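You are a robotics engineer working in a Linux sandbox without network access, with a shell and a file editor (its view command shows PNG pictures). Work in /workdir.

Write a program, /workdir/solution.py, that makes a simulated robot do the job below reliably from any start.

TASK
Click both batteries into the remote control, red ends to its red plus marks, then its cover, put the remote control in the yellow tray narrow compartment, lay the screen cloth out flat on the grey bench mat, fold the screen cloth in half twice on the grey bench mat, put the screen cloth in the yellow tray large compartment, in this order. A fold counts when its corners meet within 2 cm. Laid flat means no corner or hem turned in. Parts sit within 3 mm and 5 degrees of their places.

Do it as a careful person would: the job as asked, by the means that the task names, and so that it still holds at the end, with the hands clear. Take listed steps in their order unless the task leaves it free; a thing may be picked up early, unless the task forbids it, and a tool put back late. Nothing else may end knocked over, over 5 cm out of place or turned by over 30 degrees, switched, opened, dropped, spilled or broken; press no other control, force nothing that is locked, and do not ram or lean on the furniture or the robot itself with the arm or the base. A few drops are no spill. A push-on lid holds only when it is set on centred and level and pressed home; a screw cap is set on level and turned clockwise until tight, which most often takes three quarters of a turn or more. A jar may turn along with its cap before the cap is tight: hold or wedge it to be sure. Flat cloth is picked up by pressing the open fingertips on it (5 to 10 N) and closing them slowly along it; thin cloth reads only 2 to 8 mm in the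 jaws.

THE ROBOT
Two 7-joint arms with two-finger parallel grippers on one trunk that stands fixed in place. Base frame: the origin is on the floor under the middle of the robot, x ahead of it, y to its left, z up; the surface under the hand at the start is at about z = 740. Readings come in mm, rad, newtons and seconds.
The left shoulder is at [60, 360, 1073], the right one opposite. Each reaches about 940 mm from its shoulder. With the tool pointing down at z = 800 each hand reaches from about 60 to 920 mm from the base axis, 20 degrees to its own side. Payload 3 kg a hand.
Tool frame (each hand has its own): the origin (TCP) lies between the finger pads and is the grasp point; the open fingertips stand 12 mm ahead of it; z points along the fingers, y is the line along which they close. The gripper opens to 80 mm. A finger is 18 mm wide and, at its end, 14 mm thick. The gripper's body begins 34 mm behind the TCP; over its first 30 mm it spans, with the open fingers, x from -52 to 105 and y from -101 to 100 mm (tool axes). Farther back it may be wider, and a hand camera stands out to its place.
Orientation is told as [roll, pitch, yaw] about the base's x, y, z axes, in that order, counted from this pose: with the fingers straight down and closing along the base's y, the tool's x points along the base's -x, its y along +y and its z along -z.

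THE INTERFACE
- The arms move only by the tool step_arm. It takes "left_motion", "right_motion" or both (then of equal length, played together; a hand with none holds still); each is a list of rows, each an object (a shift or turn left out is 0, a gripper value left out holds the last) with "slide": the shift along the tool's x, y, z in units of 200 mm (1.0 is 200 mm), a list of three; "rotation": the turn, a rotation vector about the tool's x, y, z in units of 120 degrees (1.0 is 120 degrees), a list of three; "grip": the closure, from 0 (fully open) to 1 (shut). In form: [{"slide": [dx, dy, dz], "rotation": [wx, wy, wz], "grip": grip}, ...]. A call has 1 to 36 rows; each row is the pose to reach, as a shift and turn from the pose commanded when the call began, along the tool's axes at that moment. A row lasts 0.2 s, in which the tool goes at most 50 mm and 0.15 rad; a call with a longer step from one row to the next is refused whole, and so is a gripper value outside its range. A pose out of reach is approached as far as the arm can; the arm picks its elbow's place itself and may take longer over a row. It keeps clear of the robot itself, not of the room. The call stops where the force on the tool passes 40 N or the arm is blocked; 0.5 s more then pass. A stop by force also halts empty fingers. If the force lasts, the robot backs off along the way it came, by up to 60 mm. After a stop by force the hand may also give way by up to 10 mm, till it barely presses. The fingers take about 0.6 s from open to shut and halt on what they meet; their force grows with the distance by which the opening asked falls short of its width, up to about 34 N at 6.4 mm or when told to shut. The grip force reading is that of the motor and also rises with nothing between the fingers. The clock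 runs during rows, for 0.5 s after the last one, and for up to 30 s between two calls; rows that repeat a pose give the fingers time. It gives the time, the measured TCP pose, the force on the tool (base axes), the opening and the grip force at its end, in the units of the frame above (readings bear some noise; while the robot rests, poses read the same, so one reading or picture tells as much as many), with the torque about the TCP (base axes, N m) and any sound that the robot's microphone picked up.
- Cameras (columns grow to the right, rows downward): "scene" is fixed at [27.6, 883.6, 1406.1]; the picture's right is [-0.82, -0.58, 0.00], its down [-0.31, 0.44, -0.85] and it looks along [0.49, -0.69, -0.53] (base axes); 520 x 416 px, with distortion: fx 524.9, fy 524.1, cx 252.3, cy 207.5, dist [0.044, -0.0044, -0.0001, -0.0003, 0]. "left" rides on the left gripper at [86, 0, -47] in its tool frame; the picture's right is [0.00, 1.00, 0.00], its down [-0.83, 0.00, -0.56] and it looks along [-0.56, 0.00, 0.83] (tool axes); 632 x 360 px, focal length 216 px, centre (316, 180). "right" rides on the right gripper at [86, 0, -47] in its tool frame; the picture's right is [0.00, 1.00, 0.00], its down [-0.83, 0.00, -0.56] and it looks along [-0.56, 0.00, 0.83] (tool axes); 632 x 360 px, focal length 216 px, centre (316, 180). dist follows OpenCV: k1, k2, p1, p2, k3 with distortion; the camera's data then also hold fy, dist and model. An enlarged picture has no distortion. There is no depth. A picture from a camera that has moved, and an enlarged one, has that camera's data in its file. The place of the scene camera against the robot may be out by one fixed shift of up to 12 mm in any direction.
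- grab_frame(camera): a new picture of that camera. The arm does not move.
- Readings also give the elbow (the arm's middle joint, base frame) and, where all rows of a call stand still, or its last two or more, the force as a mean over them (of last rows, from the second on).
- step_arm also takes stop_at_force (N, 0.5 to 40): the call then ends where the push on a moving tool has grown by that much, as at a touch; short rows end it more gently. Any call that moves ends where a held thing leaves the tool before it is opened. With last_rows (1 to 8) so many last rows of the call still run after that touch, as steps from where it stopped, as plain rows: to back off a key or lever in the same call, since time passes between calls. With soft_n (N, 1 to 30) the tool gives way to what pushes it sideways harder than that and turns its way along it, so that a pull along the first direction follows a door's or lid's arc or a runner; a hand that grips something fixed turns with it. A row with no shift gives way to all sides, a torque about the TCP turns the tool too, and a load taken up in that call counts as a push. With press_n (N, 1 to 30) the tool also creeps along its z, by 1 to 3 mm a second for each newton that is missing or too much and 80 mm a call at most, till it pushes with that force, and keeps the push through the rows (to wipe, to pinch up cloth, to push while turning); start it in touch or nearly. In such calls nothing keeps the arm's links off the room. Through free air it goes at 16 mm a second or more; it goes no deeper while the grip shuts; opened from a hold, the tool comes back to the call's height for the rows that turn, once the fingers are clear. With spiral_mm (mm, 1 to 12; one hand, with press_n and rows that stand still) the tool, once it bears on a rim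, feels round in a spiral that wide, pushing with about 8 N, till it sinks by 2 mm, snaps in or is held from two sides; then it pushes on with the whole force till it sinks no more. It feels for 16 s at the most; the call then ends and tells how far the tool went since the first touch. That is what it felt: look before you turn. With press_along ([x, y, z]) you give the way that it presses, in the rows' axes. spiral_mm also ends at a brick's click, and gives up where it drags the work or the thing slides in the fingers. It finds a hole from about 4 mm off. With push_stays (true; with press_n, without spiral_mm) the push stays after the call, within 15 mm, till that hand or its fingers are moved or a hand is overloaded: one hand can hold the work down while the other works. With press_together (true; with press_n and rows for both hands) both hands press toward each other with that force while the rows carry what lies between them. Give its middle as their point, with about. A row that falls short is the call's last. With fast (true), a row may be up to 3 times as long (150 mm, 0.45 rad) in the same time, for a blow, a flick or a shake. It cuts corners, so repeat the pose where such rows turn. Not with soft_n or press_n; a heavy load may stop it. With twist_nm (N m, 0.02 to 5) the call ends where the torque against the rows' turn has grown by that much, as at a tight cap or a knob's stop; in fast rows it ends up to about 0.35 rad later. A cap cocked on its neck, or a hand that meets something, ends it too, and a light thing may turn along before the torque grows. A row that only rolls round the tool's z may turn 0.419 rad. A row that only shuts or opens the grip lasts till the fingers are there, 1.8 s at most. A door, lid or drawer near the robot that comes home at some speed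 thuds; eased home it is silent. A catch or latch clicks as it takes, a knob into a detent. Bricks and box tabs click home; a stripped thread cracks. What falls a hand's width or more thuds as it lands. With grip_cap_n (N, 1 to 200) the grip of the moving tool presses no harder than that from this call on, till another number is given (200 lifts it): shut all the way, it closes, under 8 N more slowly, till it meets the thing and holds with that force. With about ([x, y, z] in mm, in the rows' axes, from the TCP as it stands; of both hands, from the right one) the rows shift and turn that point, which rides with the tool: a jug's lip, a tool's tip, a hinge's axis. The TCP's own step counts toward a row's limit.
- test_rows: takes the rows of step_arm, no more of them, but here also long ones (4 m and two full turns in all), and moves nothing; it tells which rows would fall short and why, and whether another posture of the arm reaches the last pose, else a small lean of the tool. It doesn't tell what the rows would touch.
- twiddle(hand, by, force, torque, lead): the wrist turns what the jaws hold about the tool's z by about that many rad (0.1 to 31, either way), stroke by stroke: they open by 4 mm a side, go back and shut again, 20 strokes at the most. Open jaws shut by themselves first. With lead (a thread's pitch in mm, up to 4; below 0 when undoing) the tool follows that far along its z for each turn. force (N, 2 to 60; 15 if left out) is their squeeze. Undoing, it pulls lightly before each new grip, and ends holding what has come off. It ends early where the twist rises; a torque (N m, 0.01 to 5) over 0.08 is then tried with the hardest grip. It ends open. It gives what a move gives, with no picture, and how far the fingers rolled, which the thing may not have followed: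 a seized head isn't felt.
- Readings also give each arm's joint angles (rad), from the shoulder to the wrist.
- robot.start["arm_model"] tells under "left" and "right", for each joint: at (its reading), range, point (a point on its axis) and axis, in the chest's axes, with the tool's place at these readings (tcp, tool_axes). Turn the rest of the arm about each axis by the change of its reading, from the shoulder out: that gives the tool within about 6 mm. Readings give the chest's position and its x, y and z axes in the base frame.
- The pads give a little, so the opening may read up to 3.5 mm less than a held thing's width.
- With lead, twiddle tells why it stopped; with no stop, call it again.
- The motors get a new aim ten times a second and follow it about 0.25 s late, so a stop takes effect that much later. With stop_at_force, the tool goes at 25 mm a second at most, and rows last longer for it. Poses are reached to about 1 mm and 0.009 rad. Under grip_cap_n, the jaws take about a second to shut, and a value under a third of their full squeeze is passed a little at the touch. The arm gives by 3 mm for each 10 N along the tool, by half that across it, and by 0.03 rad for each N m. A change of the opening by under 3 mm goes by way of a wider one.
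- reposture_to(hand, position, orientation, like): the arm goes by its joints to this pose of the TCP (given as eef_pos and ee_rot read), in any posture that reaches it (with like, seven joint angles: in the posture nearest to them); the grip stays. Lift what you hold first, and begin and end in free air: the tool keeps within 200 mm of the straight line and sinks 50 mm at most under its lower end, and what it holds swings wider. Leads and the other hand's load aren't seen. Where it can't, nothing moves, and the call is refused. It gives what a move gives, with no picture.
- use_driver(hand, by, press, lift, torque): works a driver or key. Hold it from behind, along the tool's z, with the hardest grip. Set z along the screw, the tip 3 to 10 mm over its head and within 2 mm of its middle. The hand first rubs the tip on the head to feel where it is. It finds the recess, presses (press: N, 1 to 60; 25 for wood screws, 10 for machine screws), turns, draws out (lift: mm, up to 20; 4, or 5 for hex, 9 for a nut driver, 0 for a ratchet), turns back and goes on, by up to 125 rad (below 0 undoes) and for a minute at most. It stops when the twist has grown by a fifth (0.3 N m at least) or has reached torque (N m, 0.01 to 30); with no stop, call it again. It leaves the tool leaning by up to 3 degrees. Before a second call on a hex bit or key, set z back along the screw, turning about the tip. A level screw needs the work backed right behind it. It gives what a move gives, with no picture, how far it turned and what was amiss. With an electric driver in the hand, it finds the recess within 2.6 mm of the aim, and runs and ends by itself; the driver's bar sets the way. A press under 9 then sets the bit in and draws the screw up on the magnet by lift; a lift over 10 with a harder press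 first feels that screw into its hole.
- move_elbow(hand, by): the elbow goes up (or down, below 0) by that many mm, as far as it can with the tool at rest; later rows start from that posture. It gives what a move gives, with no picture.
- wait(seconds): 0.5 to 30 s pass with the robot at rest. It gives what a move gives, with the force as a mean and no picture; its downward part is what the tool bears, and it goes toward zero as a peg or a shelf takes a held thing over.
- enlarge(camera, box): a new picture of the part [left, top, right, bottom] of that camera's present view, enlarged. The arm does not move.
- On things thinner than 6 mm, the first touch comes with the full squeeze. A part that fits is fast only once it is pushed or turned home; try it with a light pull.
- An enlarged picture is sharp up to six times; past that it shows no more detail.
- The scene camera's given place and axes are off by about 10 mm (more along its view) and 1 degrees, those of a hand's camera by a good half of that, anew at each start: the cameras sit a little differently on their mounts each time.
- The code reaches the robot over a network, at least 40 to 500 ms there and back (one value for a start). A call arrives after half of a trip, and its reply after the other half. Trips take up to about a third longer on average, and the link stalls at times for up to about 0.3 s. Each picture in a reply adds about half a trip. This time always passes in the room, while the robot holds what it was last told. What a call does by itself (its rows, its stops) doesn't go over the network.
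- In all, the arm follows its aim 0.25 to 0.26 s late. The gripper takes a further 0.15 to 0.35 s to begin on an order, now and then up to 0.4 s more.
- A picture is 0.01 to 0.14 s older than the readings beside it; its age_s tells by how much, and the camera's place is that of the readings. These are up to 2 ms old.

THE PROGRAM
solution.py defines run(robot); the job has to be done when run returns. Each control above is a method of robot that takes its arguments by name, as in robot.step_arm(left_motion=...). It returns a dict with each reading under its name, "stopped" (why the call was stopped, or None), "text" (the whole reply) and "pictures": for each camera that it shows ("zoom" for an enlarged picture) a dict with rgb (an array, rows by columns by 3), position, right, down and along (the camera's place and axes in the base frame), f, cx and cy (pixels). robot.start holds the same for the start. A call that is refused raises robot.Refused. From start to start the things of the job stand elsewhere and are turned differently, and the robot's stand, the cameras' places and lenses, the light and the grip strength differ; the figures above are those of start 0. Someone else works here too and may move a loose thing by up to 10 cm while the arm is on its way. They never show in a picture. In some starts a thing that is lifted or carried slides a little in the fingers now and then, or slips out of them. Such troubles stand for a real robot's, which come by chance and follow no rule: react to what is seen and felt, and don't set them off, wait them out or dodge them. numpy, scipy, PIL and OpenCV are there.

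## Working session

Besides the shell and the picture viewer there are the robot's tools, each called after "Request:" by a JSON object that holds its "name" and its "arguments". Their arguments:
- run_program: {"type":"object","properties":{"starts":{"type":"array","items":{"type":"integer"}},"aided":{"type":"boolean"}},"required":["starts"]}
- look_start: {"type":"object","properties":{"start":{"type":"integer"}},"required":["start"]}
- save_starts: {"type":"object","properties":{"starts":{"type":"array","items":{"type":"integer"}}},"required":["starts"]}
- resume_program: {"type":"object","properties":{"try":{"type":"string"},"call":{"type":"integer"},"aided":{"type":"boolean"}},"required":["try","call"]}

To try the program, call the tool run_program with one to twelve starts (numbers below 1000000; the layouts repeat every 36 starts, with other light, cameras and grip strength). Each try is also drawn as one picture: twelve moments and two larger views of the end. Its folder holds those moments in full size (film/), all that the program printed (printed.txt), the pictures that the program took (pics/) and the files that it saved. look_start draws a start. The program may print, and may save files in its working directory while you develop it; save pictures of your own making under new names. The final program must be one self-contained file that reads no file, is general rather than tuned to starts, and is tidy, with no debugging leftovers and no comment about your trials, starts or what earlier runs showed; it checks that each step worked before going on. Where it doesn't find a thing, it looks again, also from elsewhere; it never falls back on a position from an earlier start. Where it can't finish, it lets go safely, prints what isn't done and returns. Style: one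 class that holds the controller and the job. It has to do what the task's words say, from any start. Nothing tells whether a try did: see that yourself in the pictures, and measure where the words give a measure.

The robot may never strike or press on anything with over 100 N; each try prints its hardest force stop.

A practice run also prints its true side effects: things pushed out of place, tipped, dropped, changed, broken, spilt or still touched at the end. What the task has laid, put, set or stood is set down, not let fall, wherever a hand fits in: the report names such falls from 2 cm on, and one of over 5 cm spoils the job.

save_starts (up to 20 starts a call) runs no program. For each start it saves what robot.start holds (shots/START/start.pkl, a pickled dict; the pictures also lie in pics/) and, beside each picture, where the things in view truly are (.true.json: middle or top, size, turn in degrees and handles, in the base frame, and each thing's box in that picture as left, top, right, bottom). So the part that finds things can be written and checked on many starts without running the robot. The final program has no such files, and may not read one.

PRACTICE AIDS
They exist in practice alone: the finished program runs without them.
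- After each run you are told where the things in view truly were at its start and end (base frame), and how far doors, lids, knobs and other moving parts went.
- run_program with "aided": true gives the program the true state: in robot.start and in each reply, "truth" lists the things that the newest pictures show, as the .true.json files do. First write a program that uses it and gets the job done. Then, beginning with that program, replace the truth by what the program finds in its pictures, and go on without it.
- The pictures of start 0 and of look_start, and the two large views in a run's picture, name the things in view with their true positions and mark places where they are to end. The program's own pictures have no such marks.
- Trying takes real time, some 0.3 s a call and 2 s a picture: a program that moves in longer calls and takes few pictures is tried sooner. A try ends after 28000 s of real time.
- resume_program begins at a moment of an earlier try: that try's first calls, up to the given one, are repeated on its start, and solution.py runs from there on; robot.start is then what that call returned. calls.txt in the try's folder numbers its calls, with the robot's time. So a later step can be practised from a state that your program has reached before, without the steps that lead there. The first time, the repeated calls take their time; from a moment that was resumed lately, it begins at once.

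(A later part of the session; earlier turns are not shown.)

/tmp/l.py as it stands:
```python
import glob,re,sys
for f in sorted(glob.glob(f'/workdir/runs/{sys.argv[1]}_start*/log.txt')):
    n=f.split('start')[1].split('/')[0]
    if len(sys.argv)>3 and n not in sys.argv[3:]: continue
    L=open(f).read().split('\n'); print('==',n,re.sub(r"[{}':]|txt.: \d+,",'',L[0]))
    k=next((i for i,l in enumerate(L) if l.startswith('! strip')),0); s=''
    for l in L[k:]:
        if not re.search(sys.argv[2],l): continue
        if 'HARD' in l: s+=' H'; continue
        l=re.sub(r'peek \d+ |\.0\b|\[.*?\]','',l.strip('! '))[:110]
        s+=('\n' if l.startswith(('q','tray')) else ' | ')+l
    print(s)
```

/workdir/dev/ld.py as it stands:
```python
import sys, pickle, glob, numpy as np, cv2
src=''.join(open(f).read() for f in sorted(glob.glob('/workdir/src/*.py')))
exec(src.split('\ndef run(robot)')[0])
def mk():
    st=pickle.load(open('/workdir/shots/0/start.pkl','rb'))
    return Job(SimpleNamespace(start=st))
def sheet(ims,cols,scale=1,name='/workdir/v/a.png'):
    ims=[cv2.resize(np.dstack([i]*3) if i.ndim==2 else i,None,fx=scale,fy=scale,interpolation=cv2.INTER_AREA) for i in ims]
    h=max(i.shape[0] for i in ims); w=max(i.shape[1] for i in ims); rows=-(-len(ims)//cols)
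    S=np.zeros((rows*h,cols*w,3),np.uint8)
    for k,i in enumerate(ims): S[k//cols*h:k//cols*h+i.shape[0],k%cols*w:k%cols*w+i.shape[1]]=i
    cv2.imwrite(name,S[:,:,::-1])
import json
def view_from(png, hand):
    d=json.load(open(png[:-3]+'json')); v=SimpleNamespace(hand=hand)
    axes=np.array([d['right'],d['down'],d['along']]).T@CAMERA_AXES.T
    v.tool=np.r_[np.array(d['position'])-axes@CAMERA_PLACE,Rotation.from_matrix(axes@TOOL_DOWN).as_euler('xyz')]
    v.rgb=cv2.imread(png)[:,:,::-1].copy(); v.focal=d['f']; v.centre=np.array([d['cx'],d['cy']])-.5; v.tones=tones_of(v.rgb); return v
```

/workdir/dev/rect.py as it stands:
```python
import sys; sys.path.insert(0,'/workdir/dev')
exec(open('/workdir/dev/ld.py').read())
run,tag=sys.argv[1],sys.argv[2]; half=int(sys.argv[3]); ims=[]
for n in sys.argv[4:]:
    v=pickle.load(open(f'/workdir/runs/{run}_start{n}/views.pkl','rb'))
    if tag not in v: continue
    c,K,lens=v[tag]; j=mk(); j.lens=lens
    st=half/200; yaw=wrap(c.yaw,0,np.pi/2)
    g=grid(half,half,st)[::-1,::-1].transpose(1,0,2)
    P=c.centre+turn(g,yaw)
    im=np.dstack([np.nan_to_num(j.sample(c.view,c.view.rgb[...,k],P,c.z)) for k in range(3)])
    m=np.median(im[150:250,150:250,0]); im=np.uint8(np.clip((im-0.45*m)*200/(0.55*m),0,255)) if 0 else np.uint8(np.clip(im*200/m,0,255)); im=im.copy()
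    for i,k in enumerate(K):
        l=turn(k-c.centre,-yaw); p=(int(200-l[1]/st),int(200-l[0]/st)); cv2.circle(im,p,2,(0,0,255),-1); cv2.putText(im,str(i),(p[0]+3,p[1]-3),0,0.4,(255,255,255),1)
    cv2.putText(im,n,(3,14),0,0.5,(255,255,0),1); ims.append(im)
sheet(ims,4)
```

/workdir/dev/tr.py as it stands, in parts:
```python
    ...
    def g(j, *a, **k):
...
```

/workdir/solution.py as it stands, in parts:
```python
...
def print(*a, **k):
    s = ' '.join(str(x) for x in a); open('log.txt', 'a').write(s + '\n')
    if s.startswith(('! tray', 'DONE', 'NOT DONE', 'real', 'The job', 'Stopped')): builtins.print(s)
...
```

Request:
{"name": "run_program", "arguments": {"starts": [3904,3941,3979,4020,4057,4095,4135,4175,4182,4215,4254,4295], "aided": true}}

```text
start 3904: the program ran to its end; ended at 313 s after 166 calls; force stops 0; side effects: none; picture: runs/066_start3904/film.png
truly, at the start (base frame, mm): remote control middle [453.0, -298.0, 761.0], turned -89.0 degrees; battery middle [389.0, -359.0, 755.0], turned -89.0 degrees; battery middle [353.0, -360.0, 755.0], turned 91.0 degrees; battery cover middle [370.0, -249.0, 757.0], turned -95.0 degrees; yellow tray narrow compartment top [642.0, 380.0, 744.0], turned -102.0 degrees; screen cloth middle [537.0, 122.0, 753.0], its own corners [[411.0, 29.0, 741.0], [620.0, 9.0, 741.0], [655.0, 204.0, 743.0], [439.0, 229.0, 742.0]], 43% lying open; grey bench mat top [480.0, 111.0, 740.0], turned 0.0 degrees; yellow tray large compartment top [492.0, 413.0, 744.0], turned -102.0 degrees; red loom middle [570.0, -436.0, 743.0]; remote board middle [411.0, -299.0, 745.0], turned -179.0 degrees; red plug middle [547.0, -518.0, 745.0], turned -85.0 degrees; red plug middle [593.0, -518.0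, 745.0], turned -95.0 degrees; yellow loom middle [670.0, -436.0, 743.0]; yellow plug middle [647.0, -518.0, 745.0], turned -76.0 degrees; yellow plug middle [693.0, -518.0, 745.0], turned -109.0 degrees
truly, at the end (base frame, mm): remote control middle [453.0, -298.0, 761.0], turned -89.0 degrees; battery middle [389.0, -359.0, 755.0], turned -89.0 degrees; battery middle [353.0, -360.0, 755.0], turned 91.0 degrees; battery cover middle [370.0, -249.0, 757.0], turned -95.0 degrees; yellow tray narrow compartment top [642.0, 380.0, 744.0], turned -102.0 degrees; screen cloth middle [500.0, 411.0, 761.0], its own corners [[543.0, 335.0, 745.0], [550.0, 321.0, 760.0], [545.0, 328.0, 745.0], [542.0, 334.0, 746.0]], 20% lying open; grey bench mat top [480.0, 111.0, 740.0], turned 0.0 degrees; yellow tray large compartment top [492.0, 413.0, 744.0], turned -102.0 degrees; pilot bulb middle [550.0, 610.0, 765.0], turned -90.0 degrees; red plug middle [547.0, -518.0, 745.0], turned -85.0 degrees; control knob middle [595.0, 610.0, 756.0], turned -40.0 degrees; control knob middle [597.0, 655.0, 756.0], turned -125.0 degrees; red plug middle [593.0, -518.0, 745.0], turned -95.0 degrees; fuse cap middle [647.0, 620.0, 761.0], turned -90.0 degrees; fittings board middle [625.0, 655.0, 750.0], turned -90.0 degrees; red loom middle [570.0, -436.0, 743.0]
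! tray (-6 1) (-5 -1) (1 -1) (10 0) max 16 [150. 148.]

start 3941: the program ran to its end; ended at 419 s after 198 calls; force stops 0; side effects: none; picture: runs/066_start3941/film.png
truly, at the start (base frame, mm): remote control middle [503.0, -124.0, 761.0], turned 12.0 degrees; battery middle [576.0, -175.0, 755.0], turned 12.0 degrees; battery middle [583.0, -210.0, 755.0], turned -168.0 degrees; battery cover middle [471.0, -214.0, 757.0], turned 6.0 degrees; yellow tray narrow compartment top [573.0, 455.0, 744.0], turned -108.0 degrees; screen cloth middle [520.0, 158.0, 753.0], its own corners [[434.0, 27.0, 741.0], [637.0, 82.0, 741.0], [602.0, 276.0, 744.0], [390.0, 224.0, 742.0]], 43% lying open; grey bench mat top [480.0, 210.0, 740.0], turned 0.0 degrees; yellow tray large compartment top [427.0, 501.0, 744.0], turned -108.0 degrees; red loom middle [570.0, -336.0, 743.0]; yellow loom middle [670.0, -336.0, 743.0]; red plug middle [593.0, -418.0, 745.0], turned -95.0 degrees; red plug middle [547.0, -418.0, 745.0], turned -85.0 degrees; yellow plug middle [647.0, -418.0, 745.0], turned -76.0 degrees; remote board middle [512.0, -165.0, 745.0], turned -78.0 degrees; yellow plug middle [693.0, -418.0, 745.0], turned -109.0 degrees; yellow tray middle [469.0, 488.0, 752.0], turned -108.0 degrees
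truly, at the end (base frame, mm): remote control middle [503.0, -124.0, 761.0], turned 12.0 degrees; battery middle [576.0, -175.0, 755.0], turned 12.0 degrees; battery middle [583.0, -210.0, 755.0], turned -168.0 degrees; battery cover middle [471.0, -214.0, 757.0], turned 6.0 degrees; yellow tray narrow compartment top [573.0, 455.0, 744.0], turned -108.0 degrees; screen cloth middle [425.0, 494.0, 759.0], its own corners [[467.0, 422.0, 753.0], [464.0, 401.0, 747.0], [469.0, 400.0, 748.0], [459.0, 421.0, 745.0]], 19% lying open; yellow tray large compartment top [427.0, 501.0, 744.0], turned -108.0 degrees; yellow tray middle [469.0, 488.0, 752.0], turned -108.0 degrees; control knob middle [595.0, 710.0, 756.0], turned -40.0 degrees; red plug middle [547.0, -418.0, 745.0], turned -85.0 degrees; red plug middle [593.0, -418.0, 745.0], turned -95.0 degrees; fittings board middle [625.0, 755.0, 750.0], turned -90.0 degrees; screening can middle [700.0, 707.0, 778.0], turned -90.0 degrees; yellow plug middle [647.0, -418.0, 745.0], turned -76.0 degrees; red loom middle [570.0, -336.0, 743.0]; yellow plug middle [693.0, -418.0, 745.0], turned -109.0 degrees
! tray (-9 6) (-11 -1) (12 0) (9 -5) max 23 [157. 148.]

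start 3979: the program ran to its end; ended at 350 s after 175 calls; force stops 0; side effects: none; picture: runs/066_start3979/film.png
truly, at the start (base frame, mm): remote control middle [487.0, -283.0, 761.0], turned 162.0 degrees; battery middle [451.0, -203.0, 755.0], turned 162.0 degrees; battery middle [462.0, -169.0, 755.0], turned -18.0 degrees; battery cover middle [560.0, -221.0, 757.0], turned 156.0 degrees; yellow tray narrow compartment top [640.0, 424.0, 744.0], turned -73.0 degrees; screen cloth middle [456.0, 85.0, 753.0], its own corners [[388.0, -57.0, 741.0], [583.0, 24.0, 741.0], [522.0, 212.0, 743.0], [319.0, 133.0, 742.0]], 43% lying open; grey bench mat top [480.0, 111.0, 740.0], turned 0.0 degrees; yellow tray large compartment top [493.0, 378.0, 744.0], turned -73.0 degrees; red loom middle [570.0, -436.0, 743.0]; yellow loom middle [670.0, -436.0, 743.0]; remote board middle [500.0, -243.0, 745.0], turned 72.0 degrees; red plug middle [593.0, -518.0, 745.0], turned -95.0 degrees; yellow plug middle [647.0, -518.0, 745.0], turned -76.0 degrees; red plug middle [547.0, -518.0, 745.0], turned -85.0 degrees; yellow plug middle [693.0, -518.0, 745.0], turned -109.0 degrees; yellow tray middle [536.0, 391.0, 752.0], turned -73.0 degrees
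truly, at the end (base frame, mm): remote control middle [487.0, -283.0, 761.0], turned 162.0 degrees; battery middle [451.0, -203.0, 755.0], turned 162.0 degrees; battery middle [462.0, -169.0, 755.0], turned -18.0 degrees; battery cover middle [560.0, -221.0, 757.0], turned 156.0 degrees; yellow tray narrow compartment top [640.0, 424.0, 744.0], turned -73.0 degrees; screen cloth middle [512.0, 373.0, 762.0], its own corners [[584.0, 331.0, 745.0], [597.0, 329.0, 748.0], [600.0, 324.0, 746.0], [586.0, 327.0, 746.0]], 19% lying open; grey bench mat top [480.0, 111.0, 740.0], turned 0.0 degrees; yellow tray large compartment top [493.0, 378.0, 744.0], turned -73.0 degrees; pilot bulb middle [550.0, 610.0, 765.0], turned -90.0 degrees; red plug middle [547.0, -518.0, 745.0], turned -85.0 degrees; control knob middle [595.0, 610.0, 756.0], turned -40.0 degrees; red plug middle [593.0, -518.0, 745.0], turned -95.0 degrees; fuse cap middle [647.0, 620.0, 761.0], turned -90.0 degrees; fittings board middle [625.0, 655.0, 750.0], turned -90.0 degrees; red loom middle [570.0, -436.0, 743.0]; yellow tray middle [536.0, 391.0, 752.0], turned -73.0 degrees
! tray (-8 -1) (-5 -4) (9 1) (4 4) max 17 [150. 148.]

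start 4020: the program ran to its end; ended at 325 s after 171 calls; force stops 0; side effects: none; picture: runs/066_start4020/film.png
truly, at the start (base frame, mm): remote control middle [476.0, -255.0, 761.0], turned -164.0 degrees; battery middle [400.0, -210.0, 755.0], turned -164.0 degrees; battery middle [390.0, -175.0, 755.0], turned 16.0 degrees; battery cover middle [501.0, -162.0, 757.0], turned -170.0 degrees; yellow tray narrow compartment top [651.0, 422.0, 744.0], turned -82.0 degrees; screen cloth middle [471.0, 96.0, 753.0], its own corners [[372.0, -26.0, 741.0], [580.0, 7.0, 741.0], [565.0, 205.0, 743.0], [349.0, 175.0, 742.0]], 43% lying open; grey bench mat top [480.0, 111.0, 740.0], turned 0.0 degrees; yellow tray large compartment top [499.0, 400.0, 744.0], turned -82.0 degrees; red loom middle [570.0, -436.0, 743.0]; yellow loom middle [670.0, -436.0, 743.0]; red plug middle [547.0, -518.0, 745.0], turned -85.0 degrees; red plug middle [593.0, -518.0, 745.0], turned -95.0 degrees; yellow plug middle [647.0, -518.0, 745.0], turned -76.0 degrees; yellow plug middle [693.0, -518.0, 745.0], turned -109.0 degrees; remote board middle [464.0, -215.0, 745.0], turned 106.0 degrees; yellow tray middle [544.0, 406.0, 752.0], turned -82.0 degrees
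truly, at the end (base frame, mm): remote control middle [476.0, -255.0, 761.0], turned -164.0 degrees; battery middle [400.0, -210.0, 755.0], turned -164.0 degrees; battery middle [390.0, -175.0, 755.0], turned 16.0 degrees; battery cover middle [501.0, -162.0, 757.0], turned -170.0 degrees; screen cloth middle [505.0, 387.0, 760.0], its own corners [[587.0, 330.0, 745.0], [592.0, 330.0, 762.0], [576.0, 324.0, 752.0], [569.0, 321.0, 745.0]], 22% lying open; yellow tray large compartment top [499.0, 400.0, 744.0], turned -82.0 degrees; pilot bulb middle [550.0, 610.0, 765.0], turned -90.0 degrees; red plug middle [547.0, -518.0, 745.0], turned -85.0 degrees; control knob middle [595.0, 610.0, 756.0], turned -40.0 degrees; control knob middle [597.0, 655.0, 756.0], turned -125.0 degrees; red plug middle [593.0, -518.0, 745.0], turned -95.0 degrees; fuse cap middle [647.0, 620.0, 761.0], turned -90.0 degrees; fittings board middle [625.0, 655.0, 750.0], turned -90.0 degrees; red loom middle [570.0, -436.0, 743.0]; yellow tray middle [544.0, 406.0, 752.0], turned -82.0 degrees; yellow plug middle [647.0, -518.0, 745.0], turned -76.0 degrees
! tray (2 7) (-6 -12) (-2 -5) (6 10) max 25 [156. 155.]

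start 4057: the program ran to its end; ended at 266 s after 162 calls; force stops 0; side effects: none; picture: runs/066_start4057/film.png
truly, at the start (base frame, mm): remote control middle [434.0, -270.0, 761.0], turned 153.0 degrees; battery middle [410.0, -185.0, 755.0], turned 153.0 degrees; battery middle [426.0, -153.0, 755.0], turned -27.0 degrees; battery cover middle [516.0, -219.0, 757.0], turned 147.0 degrees; yellow tray narrow compartment top [562.0, 429.0, 744.0], turned -83.0 degrees; screen cloth middle [503.0, 58.0, 753.0], its own corners [[430.0, -82.0, 741.0], [627.0, -7.0, 741.0], [572.0, 183.0, 744.0], [367.0, 110.0, 742.0]], 43% lying open; grey bench mat top [480.0, 111.0, 740.0], turned 0.0 degrees; yellow tray large compartment top [410.0, 409.0, 744.0], turned -83.0 degrees; red loom middle [570.0, -436.0, 743.0]; yellow loom middle [670.0, -436.0, 743.0]; red plug middle [593.0, -518.0, 745.0], turned -95.0 degrees; red plug middle [547.0, -518.0, 745.0], turned -85.0 degrees; yellow plug middle [647.0, -518.0, 745.0], turned -76.0 degrees; remote board middle [453.0, -232.0, 745.0], turned 63.0 degrees; yellow plug middle [693.0, -518.0, 745.0], turned -109.0 degrees; yellow tray middle [454.0, 415.0, 752.0], turned -83.0 degrees
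truly, at the end (base frame, mm): remote control middle [434.0, -270.0, 761.0], turned 153.0 degrees; battery middle [410.0, -185.0, 755.0], turned 153.0 degrees; battery middle [426.0, -153.0, 755.0], turned -27.0 degrees; battery cover middle [516.0, -219.0, 757.0], turned 147.0 degrees; screen cloth middle [417.0, 403.0, 762.0], its own corners [[492.0, 352.0, 754.0], [501.0, 343.0, 761.0], [498.0, 343.0, 746.0], [485.0, 344.0, 748.0]], 20% lying open; yellow tray large compartment top [410.0, 409.0, 744.0], turned -83.0 degrees; pilot bulb middle [550.0, 610.0, 765.0], turned -90.0 degrees; red plug middle [547.0, -518.0, 745.0], turned -85.0 degrees; control knob middle [595.0, 610.0, 756.0], turned -40.0 degrees; yellow tray middle [454.0, 415.0, 752.0], turned -83.0 degrees; red plug middle [593.0, -518.0, 745.0], turned -95.0 degrees; fuse cap middle [647.0, 620.0, 761.0], turned -90.0 degrees; fittings board middle [625.0, 655.0, 750.0], turned -90.0 degrees; red loom middle [570.0, -436.0, 743.0]; yellow plug middle [647.0, -518.0, 745.0], turned -76.0 degrees; screening can middle [700.0, 607.0, 778.0], turned -90.0 degrees
! tray (-6 4) (-6 -7) (5 0) (7 2) max 16 [155. 147.]

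start 4095: the program ran to its end; ended at 416 s after 187 calls; force stops 0; side effects: none; picture: runs/066_start4095/film.png
truly, at the start (base frame, mm): remote control middle [380.0, -349.0, 761.0], turned 174.0 degrees; battery middle [327.0, -279.0, 755.0], turned 174.0 degrees; battery middle [331.0, -243.0, 755.0], turned -6.0 degrees; battery cover middle [439.0, -273.0, 757.0], turned 168.0 degrees; yellow tray narrow compartment top [678.0, 380.0, 744.0], turned -88.0 degrees; screen cloth middle [538.0, 107.0, 753.0], its own corners [[428.0, -6.0, 741.0], [638.0, 8.0, 741.0], [641.0, 206.0, 744.0], [423.0, 196.0, 742.0]], 42% lying open; grey bench mat top [480.0, 111.0, 740.0], turned 0.0 degrees; yellow tray large compartment top [524.0, 375.0, 744.0], turned -88.0 degrees; red loom middle [570.0, -436.0, 743.0]; red plug middle [547.0, -518.0, 745.0], turned -85.0 degrees; red plug middle [593.0, -518.0, 745.0], turned -95.0 degrees; yellow loom middle [670.0, -436.0, 743.0]; yellow plug middle [647.0, -518.0, 745.0], turned -76.0 degrees; yellow plug middle [693.0, -518.0, 745.0], turned -109.0 degrees; remote board middle [384.0, -308.0, 745.0], turned 84.0 degrees; yellow tray middle [569.0, 376.0, 752.0], turned -88.0 degrees
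truly, at the end (base frame, mm): remote control middle [380.0, -349.0, 761.0], turned 174.0 degrees; battery middle [327.0, -279.0, 755.0], turned 174.0 degrees; battery middle [331.0, -243.0, 755.0], turned -6.0 degrees; battery cover middle [439.0, -273.0, 757.0], turned 168.0 degrees; yellow tray narrow compartment top [678.0, 380.0, 744.0], turned -88.0 degrees; screen cloth middle [532.0, 368.0, 759.0], its own corners [[603.0, 301.0, 749.0], [609.0, 296.0, 758.0], [608.0, 301.0, 756.0], [596.0, 303.0, 750.0]], 20% lying open; yellow tray large compartment top [524.0, 375.0, 744.0], turned -88.0 degrees; pilot bulb middle [550.0, 610.0, 765.0], turned -90.0 degrees; cartridge fuse middle [550.0, 700.0, 764.0], turned -90.0 degrees; red plug middle [547.0, -518.0, 745.0], turned -85.0 degrees; control knob middle [595.0, 610.0, 756.0], turned -40.0 degrees; control knob middle [597.0, 655.0, 756.0], turned -125.0 degrees; control knob middle [595.0, 700.0, 756.0], turned -70.0 degrees; red plug middle [593.0, -518.0, 745.0], turned -95.0 degrees; smoothing capacitor middle [647.0, 685.0, 778.0], turned -90.0 degrees; fuse cap middle [647.0, 620.0, 761.0], turned -90.0 degrees
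! tray (-1 0) (-8 -3) (3 3) (7 0) max 15 [148. 155.]

start 4135: the program ran to its end; ended at 340 s after 178 calls; force stops 5, the hardest at 40 N; side effects: none; picture: runs/066_start4135/film.png
truly, at the start (base frame, mm): remote control middle [446.0, -407.0, 761.0], turned -122.0 degrees; battery middle [360.0, -424.0, 755.0], turned -122.0 degrees; battery middle [329.0, -404.0, 755.0], turned 58.0 degrees; battery cover middle [404.0, -321.0, 757.0], turned -128.0 degrees; yellow tray narrow compartment top [628.0, 348.0, 744.0], turned -70.0 degrees; screen cloth middle [531.0, -23.0, 753.0], its own corners [[419.0, -133.0, 741.0], [629.0, -123.0, 741.0], [636.0, 75.0, 744.0], [418.0, 70.0, 742.0]], 44% lying open; grey bench mat top [480.0, 10.0, 740.0], turned 0.0 degrees; yellow tray large compartment top [485.0, 295.0, 744.0], turned -70.0 degrees; remote board middle [411.0, -385.0, 745.0], turned 148.0 degrees; red loom middle [570.0, -536.0, 743.0]; red plug middle [547.0, -618.0, 745.0], turned -85.0 degrees; red plug middle [593.0, -618.0, 745.0], turned -95.0 degrees; yellow loom middle [670.0, -536.0, 743.0]; yellow tray middle [526.0, 310.0, 752.0], turned -70.0 degrees
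truly, at the end (base frame, mm): remote control middle [446.0, -407.0, 761.0], turned -122.0 degrees; battery middle [360.0, -424.0, 755.0], turned -122.0 degrees; battery middle [329.0, -404.0, 755.0], turned 58.0 degrees; battery cover middle [404.0, -321.0, 757.0], turned -128.0 degrees; yellow tray narrow compartment top [628.0, 348.0, 744.0], turned -70.0 degrees; screen cloth middle [497.0, 295.0, 762.0], its own corners [[578.0, 263.0, 745.0], [577.0, 234.0, 745.0], [577.0, 244.0, 747.0], [574.0, 254.0, 748.0]], 21% lying open; grey bench mat top [480.0, 10.0, 740.0], turned 0.0 degrees; yellow tray large compartment top [485.0, 295.0, 744.0], turned -70.0 degrees; pilot bulb middle [550.0, 510.0, 765.0], turned -90.0 degrees; red plug middle [547.0, -618.0, 745.0], turned -85.0 degrees; control knob middle [595.0, 600.0, 756.0], turned -70.0 degrees; red loom middle [570.0, -536.0, 743.0]; control knob middle [597.0, 555.0, 756.0], turned -125.0 degrees; red plug middle [593.0, -618.0, 745.0], turned -95.0 degrees; control knob middle [595.0, 510.0, 756.0], turned -40.0 degrees; smoothing capacitor middle [647.0, 585.0, 778.0], turned -90.0 degrees
! tray (-7 12) (-5 3) (3 -3) (9 -11) max 29 [154. 154.]

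start 4175: the program ran to its end; ended at 302 s after 163 calls; force stops 0; side effects: none; picture: runs/066_start4175/film.png
truly, at the start (base frame, mm): remote control middle [456.0, -308.0, 761.0], turned -165.0 degrees; battery middle [381.0, -260.0, 755.0], turned -165.0 degrees; battery middle [372.0, -225.0, 755.0], turned 15.0 degrees; battery cover middle [483.0, -216.0, 757.0], turned -171.0 degrees; yellow tray narrow compartment top [591.0, 453.0, 744.0], turned -87.0 degrees; screen cloth middle [539.0, 72.0, 753.0], its own corners [[446.0, -55.0, 741.0], [652.0, -11.0, 741.0], [627.0, 186.0, 744.0], [413.0, 145.0, 742.0]], 43% lying open; grey bench mat top [480.0, 111.0, 740.0], turned 0.0 degrees; yellow tray large compartment top [438.0, 446.0, 744.0], turned -87.0 degrees; remote board middle [445.0, -267.0, 745.0], turned 105.0 degrees; red loom middle [570.0, -436.0, 743.0]; yellow loom middle [670.0, -436.0, 743.0]; red plug middle [547.0, -518.0, 745.0], turned -85.0 degrees; red plug middle [593.0, -518.0, 745.0], turned -95.0 degrees; yellow plug middle [647.0, -518.0, 745.0], turned -76.0 degrees; yellow plug middle [693.0, -518.0, 745.0], turned -109.0 degrees
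truly, at the end (base frame, mm): remote control middle [456.0, -308.0, 761.0], turned -165.0 degrees; battery middle [381.0, -260.0, 755.0], turned -165.0 degrees; battery middle [372.0, -225.0, 755.0], turned 15.0 degrees; battery cover middle [483.0, -216.0, 757.0], turned -171.0 degrees; yellow tray narrow compartment top [591.0, 453.0, 744.0], turned -87.0 degrees; screen cloth middle [452.0, 447.0, 762.0], its own corners [[514.0, 375.0, 745.0], [527.0, 373.0, 760.0], [518.0, 376.0, 745.0], [509.0, 383.0, 745.0]], 19% lying open; grey bench mat top [480.0, 111.0, 740.0], turned 0.0 degrees; yellow tray large compartment top [438.0, 446.0, 744.0], turned -87.0 degrees; pilot bulb middle [550.0, 610.0, 765.0], turned -90.0 degrees; red plug middle [547.0, -518.0, 745.0], turned -85.0 degrees; yellow tray middle [482.0, 448.0, 752.0], turned -87.0 degrees; control knob middle [595.0, 610.0, 756.0], turned -40.0 degrees; control knob middle [597.0, 655.0, 756.0], turned -125.0 degrees; control knob middle [595.0, 700.0, 756.0], turned -70.0 degrees; red plug middle [593.0, -518.0, 745.0], turned -95.0 degrees; smoothing capacitor middle [647.0, 685.0, 778.0], turned -90.0 degrees
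! tray (-1 -3) (-10 -2) (1 0) (9 5) max 21 [154. 144.]

start 4182: the program ran to its end; ended at 340 s after 162 calls; force stops 0; side effects: none; picture: runs/066_start4182/film.png
truly, at the start (base frame, mm): remote control middle [396.0, -265.0, 761.0], turned 91.0 degrees; battery middle [460.0, -205.0, 755.0], turned 91.0 degrees; battery middle [496.0, -204.0, 755.0], turned -89.0 degrees; battery cover middle [478.0, -315.0, 757.0], turned 85.0 degrees; yellow tray narrow compartment top [565.0, 399.0, 744.0], turned -105.0 degrees; screen cloth middle [483.0, 176.0, 753.0], its own corners [[363.0, 74.0, 741.0], [574.0, 70.0, 741.0], [595.0, 266.0, 743.0], [377.0, 276.0, 742.0]], 43% lying open; grey bench mat top [480.0, 160.0, 740.0], turned 0.0 degrees; yellow tray large compartment top [417.0, 439.0, 744.0], turned -105.0 degrees; red loom middle [570.0, -386.0, 743.0]; red plug middle [547.0, -468.0, 745.0], turned -85.0 degrees; red plug middle [593.0, -468.0, 745.0], turned -95.0 degrees; yellow plug middle [647.0, -468.0, 745.0], turned -76.0 degrees; yellow loom middle [670.0, -386.0, 743.0]; yellow plug middle [693.0, -468.0, 745.0], turned -109.0 degrees; remote board middle [438.0, -265.0, 745.0], turned 1.0 degrees; yellow tray middle [460.0, 428.0, 752.0], turned -105.0 degrees
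truly, at the end (base frame, mm): remote control middle [396.0, -265.0, 761.0], turned 91.0 degrees; battery middle [460.0, -205.0, 755.0], turned 91.0 degrees; battery middle [496.0, -204.0, 755.0], turned -89.0 degrees; battery cover middle [478.0, -315.0, 757.0], turned 85.0 degrees; screen cloth middle [424.0, 437.0, 761.0], its own corners [[470.0, 350.0, 745.0], [471.0, 345.0, 768.0], [462.0, 353.0, 748.0], [469.0, 359.0, 749.0]], 20% lying open; grey bench mat top [480.0, 160.0, 740.0], turned 0.0 degrees; yellow tray large compartment top [417.0, 439.0, 744.0], turned -105.0 degrees; yellow tray middle [460.0, 428.0, 752.0], turned -105.0 degrees; control knob middle [595.0, 660.0, 756.0], turned -40.0 degrees; red plug middle [547.0, -468.0, 745.0], turned -85.0 degrees; red plug middle [593.0, -468.0, 745.0], turned -95.0 degrees; fuse cap middle [647.0, 670.0, 761.0], turned -90.0 degrees; fittings board middle [625.0, 705.0, 750.0], turned -90.0 degrees; screening can middle [700.0, 657.0, 778.0], turned -90.0 degrees; red loom middle [570.0, -386.0, 743.0]; yellow plug middle [647.0, -468.0, 745.0], turned -76.0 degrees
! tray (2 1) (-6 4) (-4 -5) (7 0) max 14 [150. 154.]

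start 4215: the program ran to its end; ended at 260 s after 163 calls; force stops 2, the hardest at 40 N; side effects: none; picture: runs/066_start4215/film.png
truly, at the start (base frame, mm): remote control middle [483.0, -230.0, 761.0], turned -173.0 degrees; battery middle [416.0, -173.0, 755.0], turned -173.0 degrees; battery middle [412.0, -137.0, 755.0], turned 7.0 degrees; battery cover middle [523.0, -142.0, 757.0], turned -179.0 degrees; yellow tray narrow compartment top [622.0, 398.0, 744.0], turned -90.0 degrees; screen cloth middle [527.0, 87.0, 753.0], its own corners [[438.0, -42.0, 741.0], [642.0, 8.0, 741.0], [612.0, 203.0, 744.0], [399.0, 156.0, 742.0]], 43% lying open; grey bench mat top [480.0, 111.0, 740.0], turned 0.0 degrees; yellow tray large compartment top [468.0, 398.0, 744.0], turned -90.0 degrees; red loom middle [570.0, -436.0, 743.0]; yellow tray middle [513.0, 398.0, 752.0], turned -90.0 degrees; remote board middle [478.0, -188.0, 745.0], turned 97.0 degrees; yellow loom middle [670.0, -436.0, 743.0]; red plug middle [547.0, -518.0, 745.0], turned -85.0 degrees; red plug middle [593.0, -518.0, 745.0], turned -95.0 degrees; yellow plug middle [647.0, -518.0, 745.0], turned -76.0 degrees; yellow plug middle [693.0, -518.0, 745.0], turned -109.0 degrees
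truly, at the end (base frame, mm): remote control middle [483.0, -230.0, 761.0], turned -173.0 degrees; battery middle [416.0, -173.0, 755.0], turned -173.0 degrees; battery middle [412.0, -137.0, 755.0], turned 7.0 degrees; battery cover middle [523.0, -142.0, 757.0], turned -179.0 degrees; yellow tray narrow compartment top [622.0, 398.0, 744.0], turned -90.0 degrees; screen cloth middle [486.0, 401.0, 759.0], its own corners [[537.0, 317.0, 745.0], [552.0, 321.0, 761.0], [549.0, 331.0, 746.0], [544.0, 333.0, 745.0]], 21% lying open; grey bench mat top [480.0, 111.0, 740.0], turned 0.0 degrees; yellow tray large compartment top [468.0, 398.0, 744.0], turned -90.0 degrees; pilot bulb middle [550.0, 610.0, 765.0], turned -90.0 degrees; red plug middle [547.0, -518.0, 745.0], turned -85.0 degrees; control knob middle [595.0, 610.0, 756.0], turned -40.0 degrees; control knob middle [597.0, 655.0, 756.0], turned -125.0 degrees; control knob middle [595.0, 700.0, 756.0], turned -70.0 degrees; red plug middle [593.0, -518.0, 745.0], turned -95.0 degrees; smoothing capacitor middle [647.0, 685.0, 778.0], turned -90.0 degrees; fuse cap middle [647.0, 620.0, 761.0], turned -90.0 degrees
! tray (2 -12) (-7 3) (-2 6) (8 2) max 18 [155. 150.]

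start 4254: the program ran to its end; ended at 257 s after 162 calls; force stops 1, the hardest at 40 N; side effects: none; picture: runs/066_start4254/film.png
truly, at the start (base frame, mm): remote control middle [396.0, -265.0, 761.0], turned 91.0 degrees; battery middle [460.0, -205.0, 755.0], turned 91.0 degrees; battery middle [496.0, -204.0, 755.0], turned -89.0 degrees; battery cover middle [478.0, -315.0, 757.0], turned 85.0 degrees; yellow tray narrow compartment top [565.0, 399.0, 744.0], turned -105.0 degrees; screen cloth middle [483.0, 176.0, 753.0], its own corners [[363.0, 74.0, 741.0], [574.0, 70.0, 741.0], [595.0, 266.0, 743.0], [377.0, 276.0, 742.0]], 43% lying open; grey bench mat top [480.0, 160.0, 740.0], turned 0.0 degrees; yellow tray large compartment top [417.0, 439.0, 744.0], turned -105.0 degrees; remote board middle [438.0, -265.0, 745.0], turned 1.0 degrees; yellow tray middle [460.0, 428.0, 752.0], turned -105.0 degrees; red loom middle [570.0, -386.0, 743.0]; red plug middle [547.0, -468.0, 745.0], turned -85.0 degrees; yellow loom middle [670.0, -386.0, 743.0]; red plug middle [593.0, -468.0, 745.0], turned -95.0 degrees; yellow plug middle [647.0, -468.0, 745.0], turned -76.0 degrees; yellow plug middle [693.0, -468.0, 745.0], turned -109.0 degrees
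truly, at the end (base frame, mm): remote control middle [396.0, -265.0, 761.0], turned 91.0 degrees; battery middle [460.0, -205.0, 755.0], turned 91.0 degrees; battery middle [496.0, -204.0, 755.0], turned -89.0 degrees; battery cover middle [478.0, -315.0, 757.0], turned 85.0 degrees; screen cloth middle [423.0, 434.0, 759.0], its own corners [[471.0, 344.0, 754.0], [477.0, 347.0, 759.0], [473.0, 354.0, 749.0], [468.0, 365.0, 749.0]], 21% lying open; grey bench mat top [480.0, 160.0, 740.0], turned 0.0 degrees; yellow tray large compartment top [417.0, 439.0, 744.0], turned -105.0 degrees; pilot bulb middle [550.0, 660.0, 765.0], turned -90.0 degrees; yellow tray middle [460.0, 428.0, 752.0], turned -105.0 degrees; control knob middle [595.0, 660.0, 756.0], turned -40.0 degrees; red plug middle [547.0, -468.0, 745.0], turned -85.0 degrees; control knob middle [597.0, 705.0, 756.0], turned -125.0 degrees; red plug middle [593.0, -468.0, 745.0], turned -95.0 degrees; fuse cap middle [647.0, 670.0, 761.0], turned -90.0 degrees; fittings board middle [625.0, 705.0, 750.0], turned -90.0 degrees; smoothing capacitor middle [647.0, 735.0, 778.0], turned -90.0 degrees
! tray (7 -6) (-13 3) (-1 1) (7 1) max 21 [155. 157.]

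start 4295: the program ran to its end; ended at 299 s after 170 calls; force stops 0; side effects: none; picture: runs/066_start4295/film.png
truly, at the start (base frame, mm): remote control middle [374.0, -143.0, 761.0], turned -8.0 degrees; battery middle [425.0, -215.0, 755.0], turned -8.0 degrees; battery middle [420.0, -250.0, 755.0], turned 172.0 degrees; battery cover middle [313.0, -217.0, 757.0], turned -14.0 degrees; yellow tray narrow compartment top [600.0, 436.0, 744.0], turned -86.0 degrees; screen cloth middle [495.0, 66.0, 753.0], its own corners [[377.0, -38.0, 741.0], [588.0, -39.0, 741.0], [605.0, 158.0, 744.0], [387.0, 164.0, 742.0]], 43% lying open; grey bench mat top [480.0, 111.0, 740.0], turned 0.0 degrees; yellow tray large compartment top [447.0, 425.0, 744.0], turned -86.0 degrees; remote board middle [368.0, -184.0, 745.0], turned -98.0 degrees; red loom middle [570.0, -436.0, 743.0]; red plug middle [547.0, -518.0, 745.0], turned -85.0 degrees; red plug middle [593.0, -518.0, 745.0], turned -95.0 degrees; yellow loom middle [670.0, -436.0, 743.0]; yellow tray middle [491.0, 428.0, 752.0], turned -86.0 degrees; yellow plug middle [647.0, -518.0, 745.0], turned -76.0 degrees; yellow plug middle [693.0, -518.0, 745.0], turned -109.0 degrees
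truly, at the end (base frame, mm): remote control middle [374.0, -143.0, 761.0], turned -8.0 degrees; battery middle [425.0, -215.0, 755.0], turned -8.0 degrees; battery middle [420.0, -250.0, 755.0], turned 172.0 degrees; battery cover middle [313.0, -217.0, 757.0], turned -14.0 degrees; yellow tray narrow compartment top [600.0, 436.0, 744.0], turned -86.0 degrees; screen cloth middle [456.0, 424.0, 759.0], its own corners [[514.0, 370.0, 745.0], [540.0, 366.0, 765.0], [536.0, 358.0, 747.0], [511.0, 366.0, 745.0]], 20% lying open; grey bench mat top [480.0, 111.0, 740.0], turned 0.0 degrees; yellow tray large compartment top [447.0, 425.0, 744.0], turned -86.0 degrees; pilot bulb middle [550.0, 610.0, 765.0], turned -90.0 degrees; red plug middle [547.0, -518.0, 745.0], turned -85.0 degrees; control knob middle [595.0, 610.0, 756.0], turned -40.0 degrees; control knob middle [597.0, 655.0, 756.0], turned -125.0 degrees; yellow tray middle [491.0, 428.0, 752.0], turned -86.0 degrees; control knob middle [595.0, 700.0, 756.0], turned -70.0 degrees; red plug middle [593.0, -518.0, 745.0], turned -95.0 degrees; smoothing capacitor middle [647.0, 685.0, 778.0], turned -90.0 degrees
! tray (-12 -4) (-11 -9) (13 2) (10 11) max 29 [153. 155.]
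```

```bash
cd /workdir; python3 /tmp/l.py 066 '^! |HARD|shut|NOT|hover ' | sed 's/V  spine 7, hem 3.5, //; s/| hover [0-9.]* [0-9.]* /h/; s/| shut //; s/^quarter//'
```

```text
== 3904 hover 0.3, pace 8
 | strip (5 8) (3 -1)  2.7/32 2.5/17
 (4 -10) (-3 0) (-1 5) (1 6) max 16  h0 4.9/32
 (0 3) (-4 -4) (-1 -1) (5 1) max 10  h0.2 6.5/32
 (-5 2) (-5 -2) (0 -1) (9 0) max 15  h0.5 6.2/24
tray (-6 1) (-5 -1) (1 -1) (10 0) max 16 
== 3941 hover 0.9, pace 8
 | strip (6 8) (6 1)  1.9/25 2.6/13
 (-9 10) (-1 -3) (7 0) (3 -6) max 20  h0.9 5.6/25
 (-10 5) (-7 -2) (10 2) (7 -5) max 20  h0.5 7.1/8
 (-9 6) (-11 2) (11 -1) (8 -7) max 22  h0.1 5.7/25
tray (-9 6) (-11 -1) (12 0) (9 -5) max 23 
== 3979 hover 1.5, pace 8
 | strip (7 6) (5 -1)  2.1/6 2.6/12
 (-7 6) (0 -5) (6 -7) (1 6) max 19  h0.9 7.9/6
 (-11 -2) (-4 0) (10 -1) (5 3) max 20  h0.9 7.4/24
 (-10 1) (-5 -3) (9 2) (6 0) max 18  h0 7.3/24
tray (-8 -1) (-5 -4) (9 1) (4 4) max 17 
== 4020 hover 0.3, pace 16
 | strip (8 7) (6 2)  3.3/26 2.5/26
 (4 -11) (-4 -2) (-1 5) (0 9) max 20  h1.9 4/9
 (5 -10) (-1 4) (-4 4) (0 2) max 16  h0 4.9/26
 (3 -8) (-3 -4) (-3 1) (3 11) max 18  h0 5/26
tray (2 7) (-6 -12) (-2 -5) (6 10) max 25 
== 4057 hover 0.9, pace 16
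 | strip (8 13) (4 1)  2/37 1.9/35
 (2 -6) (-3 -5) (1 1) (0 10) max 16  h0.2 4.8/37
 (-2 3) (-4 -3) (4 -3) (1 3) max 8  h1.1 6.3/32
 (-4 3) (-5 -5) (4 0) (4 3) max 12  h0 6.7/32
tray (-6 4) (-6 -7) (5 0) (7 2) max 16 
== 4095 hover 1.5, pace 16
 | strip (7 9) (5 1)  3.4/30 2/30
 (7 -13) (-3 -2) (-3 3) (-1 11) max 25  h0.8 5.1/30
 (3 -2) (-4 0) (1 0) (1 3) max 8  h0.4 7.2/20
 (-1 -4) (-7 -5) (2 5) (6 4) max 15  h0.9 8/7
tray (-1 0) (-8 -3) (3 3) (7 0) max 15 
== 4135 hover 0.3, pace 8
 | strip (8 5) (8 4)  2.9/32 2.7/17
 (5 -13) (-2 -1) (-4 7) (1 7) max 21  h0.1 6.6/11
 (-4 9) (-1 1) (3 -3) (3 -6) max 17  h0 H 4.9/32
 (-4 6) (-3 5) (3 -2) (4 -10) max 18  h0 H 6.3/32
tray (-7 12) (-5 3) (3 -3) (9 -11) max 29 
== 4175 hover 0.9, pace 8
 | strip (6 11) (5 -1)  2.5/36 2.1/36
 (6 -13) (-4 1) (-1 4) (-2 8) max 23  h-0.2 5.5/32
 (4 -2) (-3 -5) (-3 2) (2 5) max 11  h0.2 6.8/30
 (1 -12) (-6 3) (0 3) (6 6) max 19  h0.1 6/33
tray (-1 -3) (-10 -2) (1 0) (9 5) max 21 
== 4182 hover 1.5, pace 8
 | strip (4 10) (4 1)  6.4/29 2.1/36
 (6 -15) (1 0) (-3 5) (-4 10) max 27  h0.9 5.2/30
 (7 -8) (-3 5) (-4 0) (0 3) max 16  h0.6 6/32
 (5 -3) (-5 4) (-4 -2) (4 1) max 12  h0.1 6.1/32
tray (2 1) (-6 4) (-4 -5) (7 0) max 14 
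== 4215 hover 0.3, pace 16
 | strip (9 8) (7 -3)  3.1/35 2.1/37
 (4 -12) (-4 -1) (0 4) (-1 10) max 22  h0 H 4.5/37
 (1 4) (-3 -5) (-1 -2) (3 2) max 10  h-0.1 6.2/35
 (3 -10) (-5 2) (-2 6) (5 2) max 17  h0 H 6.6/30
tray (2 -12) (-7 3) (-2 6) (8 2) max 18 
== 4254 hover 0.9, pace 16
 | strip (4 9) (5 -2)  6.8/28 2.1/38
 (8 -2) (-4 -13) (0 7) (-3 8) max 21  h0.3 4/38
 (9 5) (-6 -3) (-3 -3) (0 0) max 17  h0 H 4.4/38
 (6 3) (-11 1) (-1 -1) (6 -3) max 17  h0.1 5.1/30
tray (7 -6) (-13 3) (-1 1) (7 1) max 21 
== 4295 hover 1.5, pace 16
 | strip (9 7) (6 2)  7.8/21 2.3/32
 (-7 13) (-4 -18) (7 -3) (4 7) max 31  h1 4.1/33
 (-9 5) (-7 -10) (9 4) (7 0) max 22  h0.1 6.4/11
 (-11 0) (-11 -8) (11 1) (11 7) max 26  h1.3 4.5/32
tray (-12 -4) (-11 -9) (13 2) (10 11) max 29 
```

```bash
cd /workdir
python3 - <<'P'
import glob,re,numpy as np
rows={}
for f in sorted(glob.glob('/workdir/runs/066_start*/log.txt')):
    L=open(f).read().split('\n'); seq=[]
    for l in L:
        m=re.search(r'peek \d+ (\w+)',l)
        if m: seq.append((m.group(1),np.array([[int(x) for x in g.split()] for g in re.findall(r'\(([^)]*)\)',l)])))
    for i in range(0,len(seq)-2,3):
        for k in range(3): rows.setdefault((i//3,seq[i+k][0]),[]).append(seq[i+k][1])
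np.set_printoptions(precision=0,suppress=True,linewidth=200)
for k,v in rows.items():
    v=np.array(v); print(k,'r',v[:,:,0].mean(0),'t',v[:,:,1].mean(0),'sd t',v[:,:,1].std(0),'z',v[:,:,2].mean(0))
P
python3 dev/rect.py 066 quarter1 120 3904 3941 4020 4057 4175 4182 4215 4295
```

```text
(0, 'stand') r [22. 18. 21. 20.] t [-5. -3.  3.  8.] sd t [9. 6. 4. 5.] z [1. 3. 3. 5.]
(0, 'lift') r [20. 11. 16. 15.] t [ 1.  0. -1.  0.] sd t [3. 1. 2. 3.] z [65. 70. 75. 82.]
(0, 'laid') r [16. 11. 16. 15.] t [-0. -0. -1.  0.] sd t [6. 1. 2. 3.] z [12. 13. 18. 24.]
(1, 'stand') r [22. 19. 24. 26.] t [4. 2. 3. 4.] sd t [8. 4. 6. 5.] z [ 4.  4.  6. 12.]
(1, 'lift') r [21. 15. 23. 23.] t [2. 0. 1. 0.] sd t [3. 2. 2. 5.] z [69. 70. 74. 87.]
(1, 'laid') r [21. 15. 23. 23.] t [1. 0. 1. 0.] sd t [2. 2. 2. 5.] z [12. 14. 17. 30.]
(2, 'stand') r [19. 15. 24. 28.] t [3. 3. 5. 5.] sd t [8. 4. 6. 9.] z [ 4.  4.  6. 15.]
(2, 'lift') r [17. 12. 22. 24.] t [ 2.  0. -1. -1.] sd t [2. 2. 2. 6.] z [68. 70. 73. 86.]
(2, 'laid') r [17. 12. 23. 24.] t [ 2.  1. -1. -1.] sd t [2. 2. 3. 7.] z [11. 12. 16. 29.]
```

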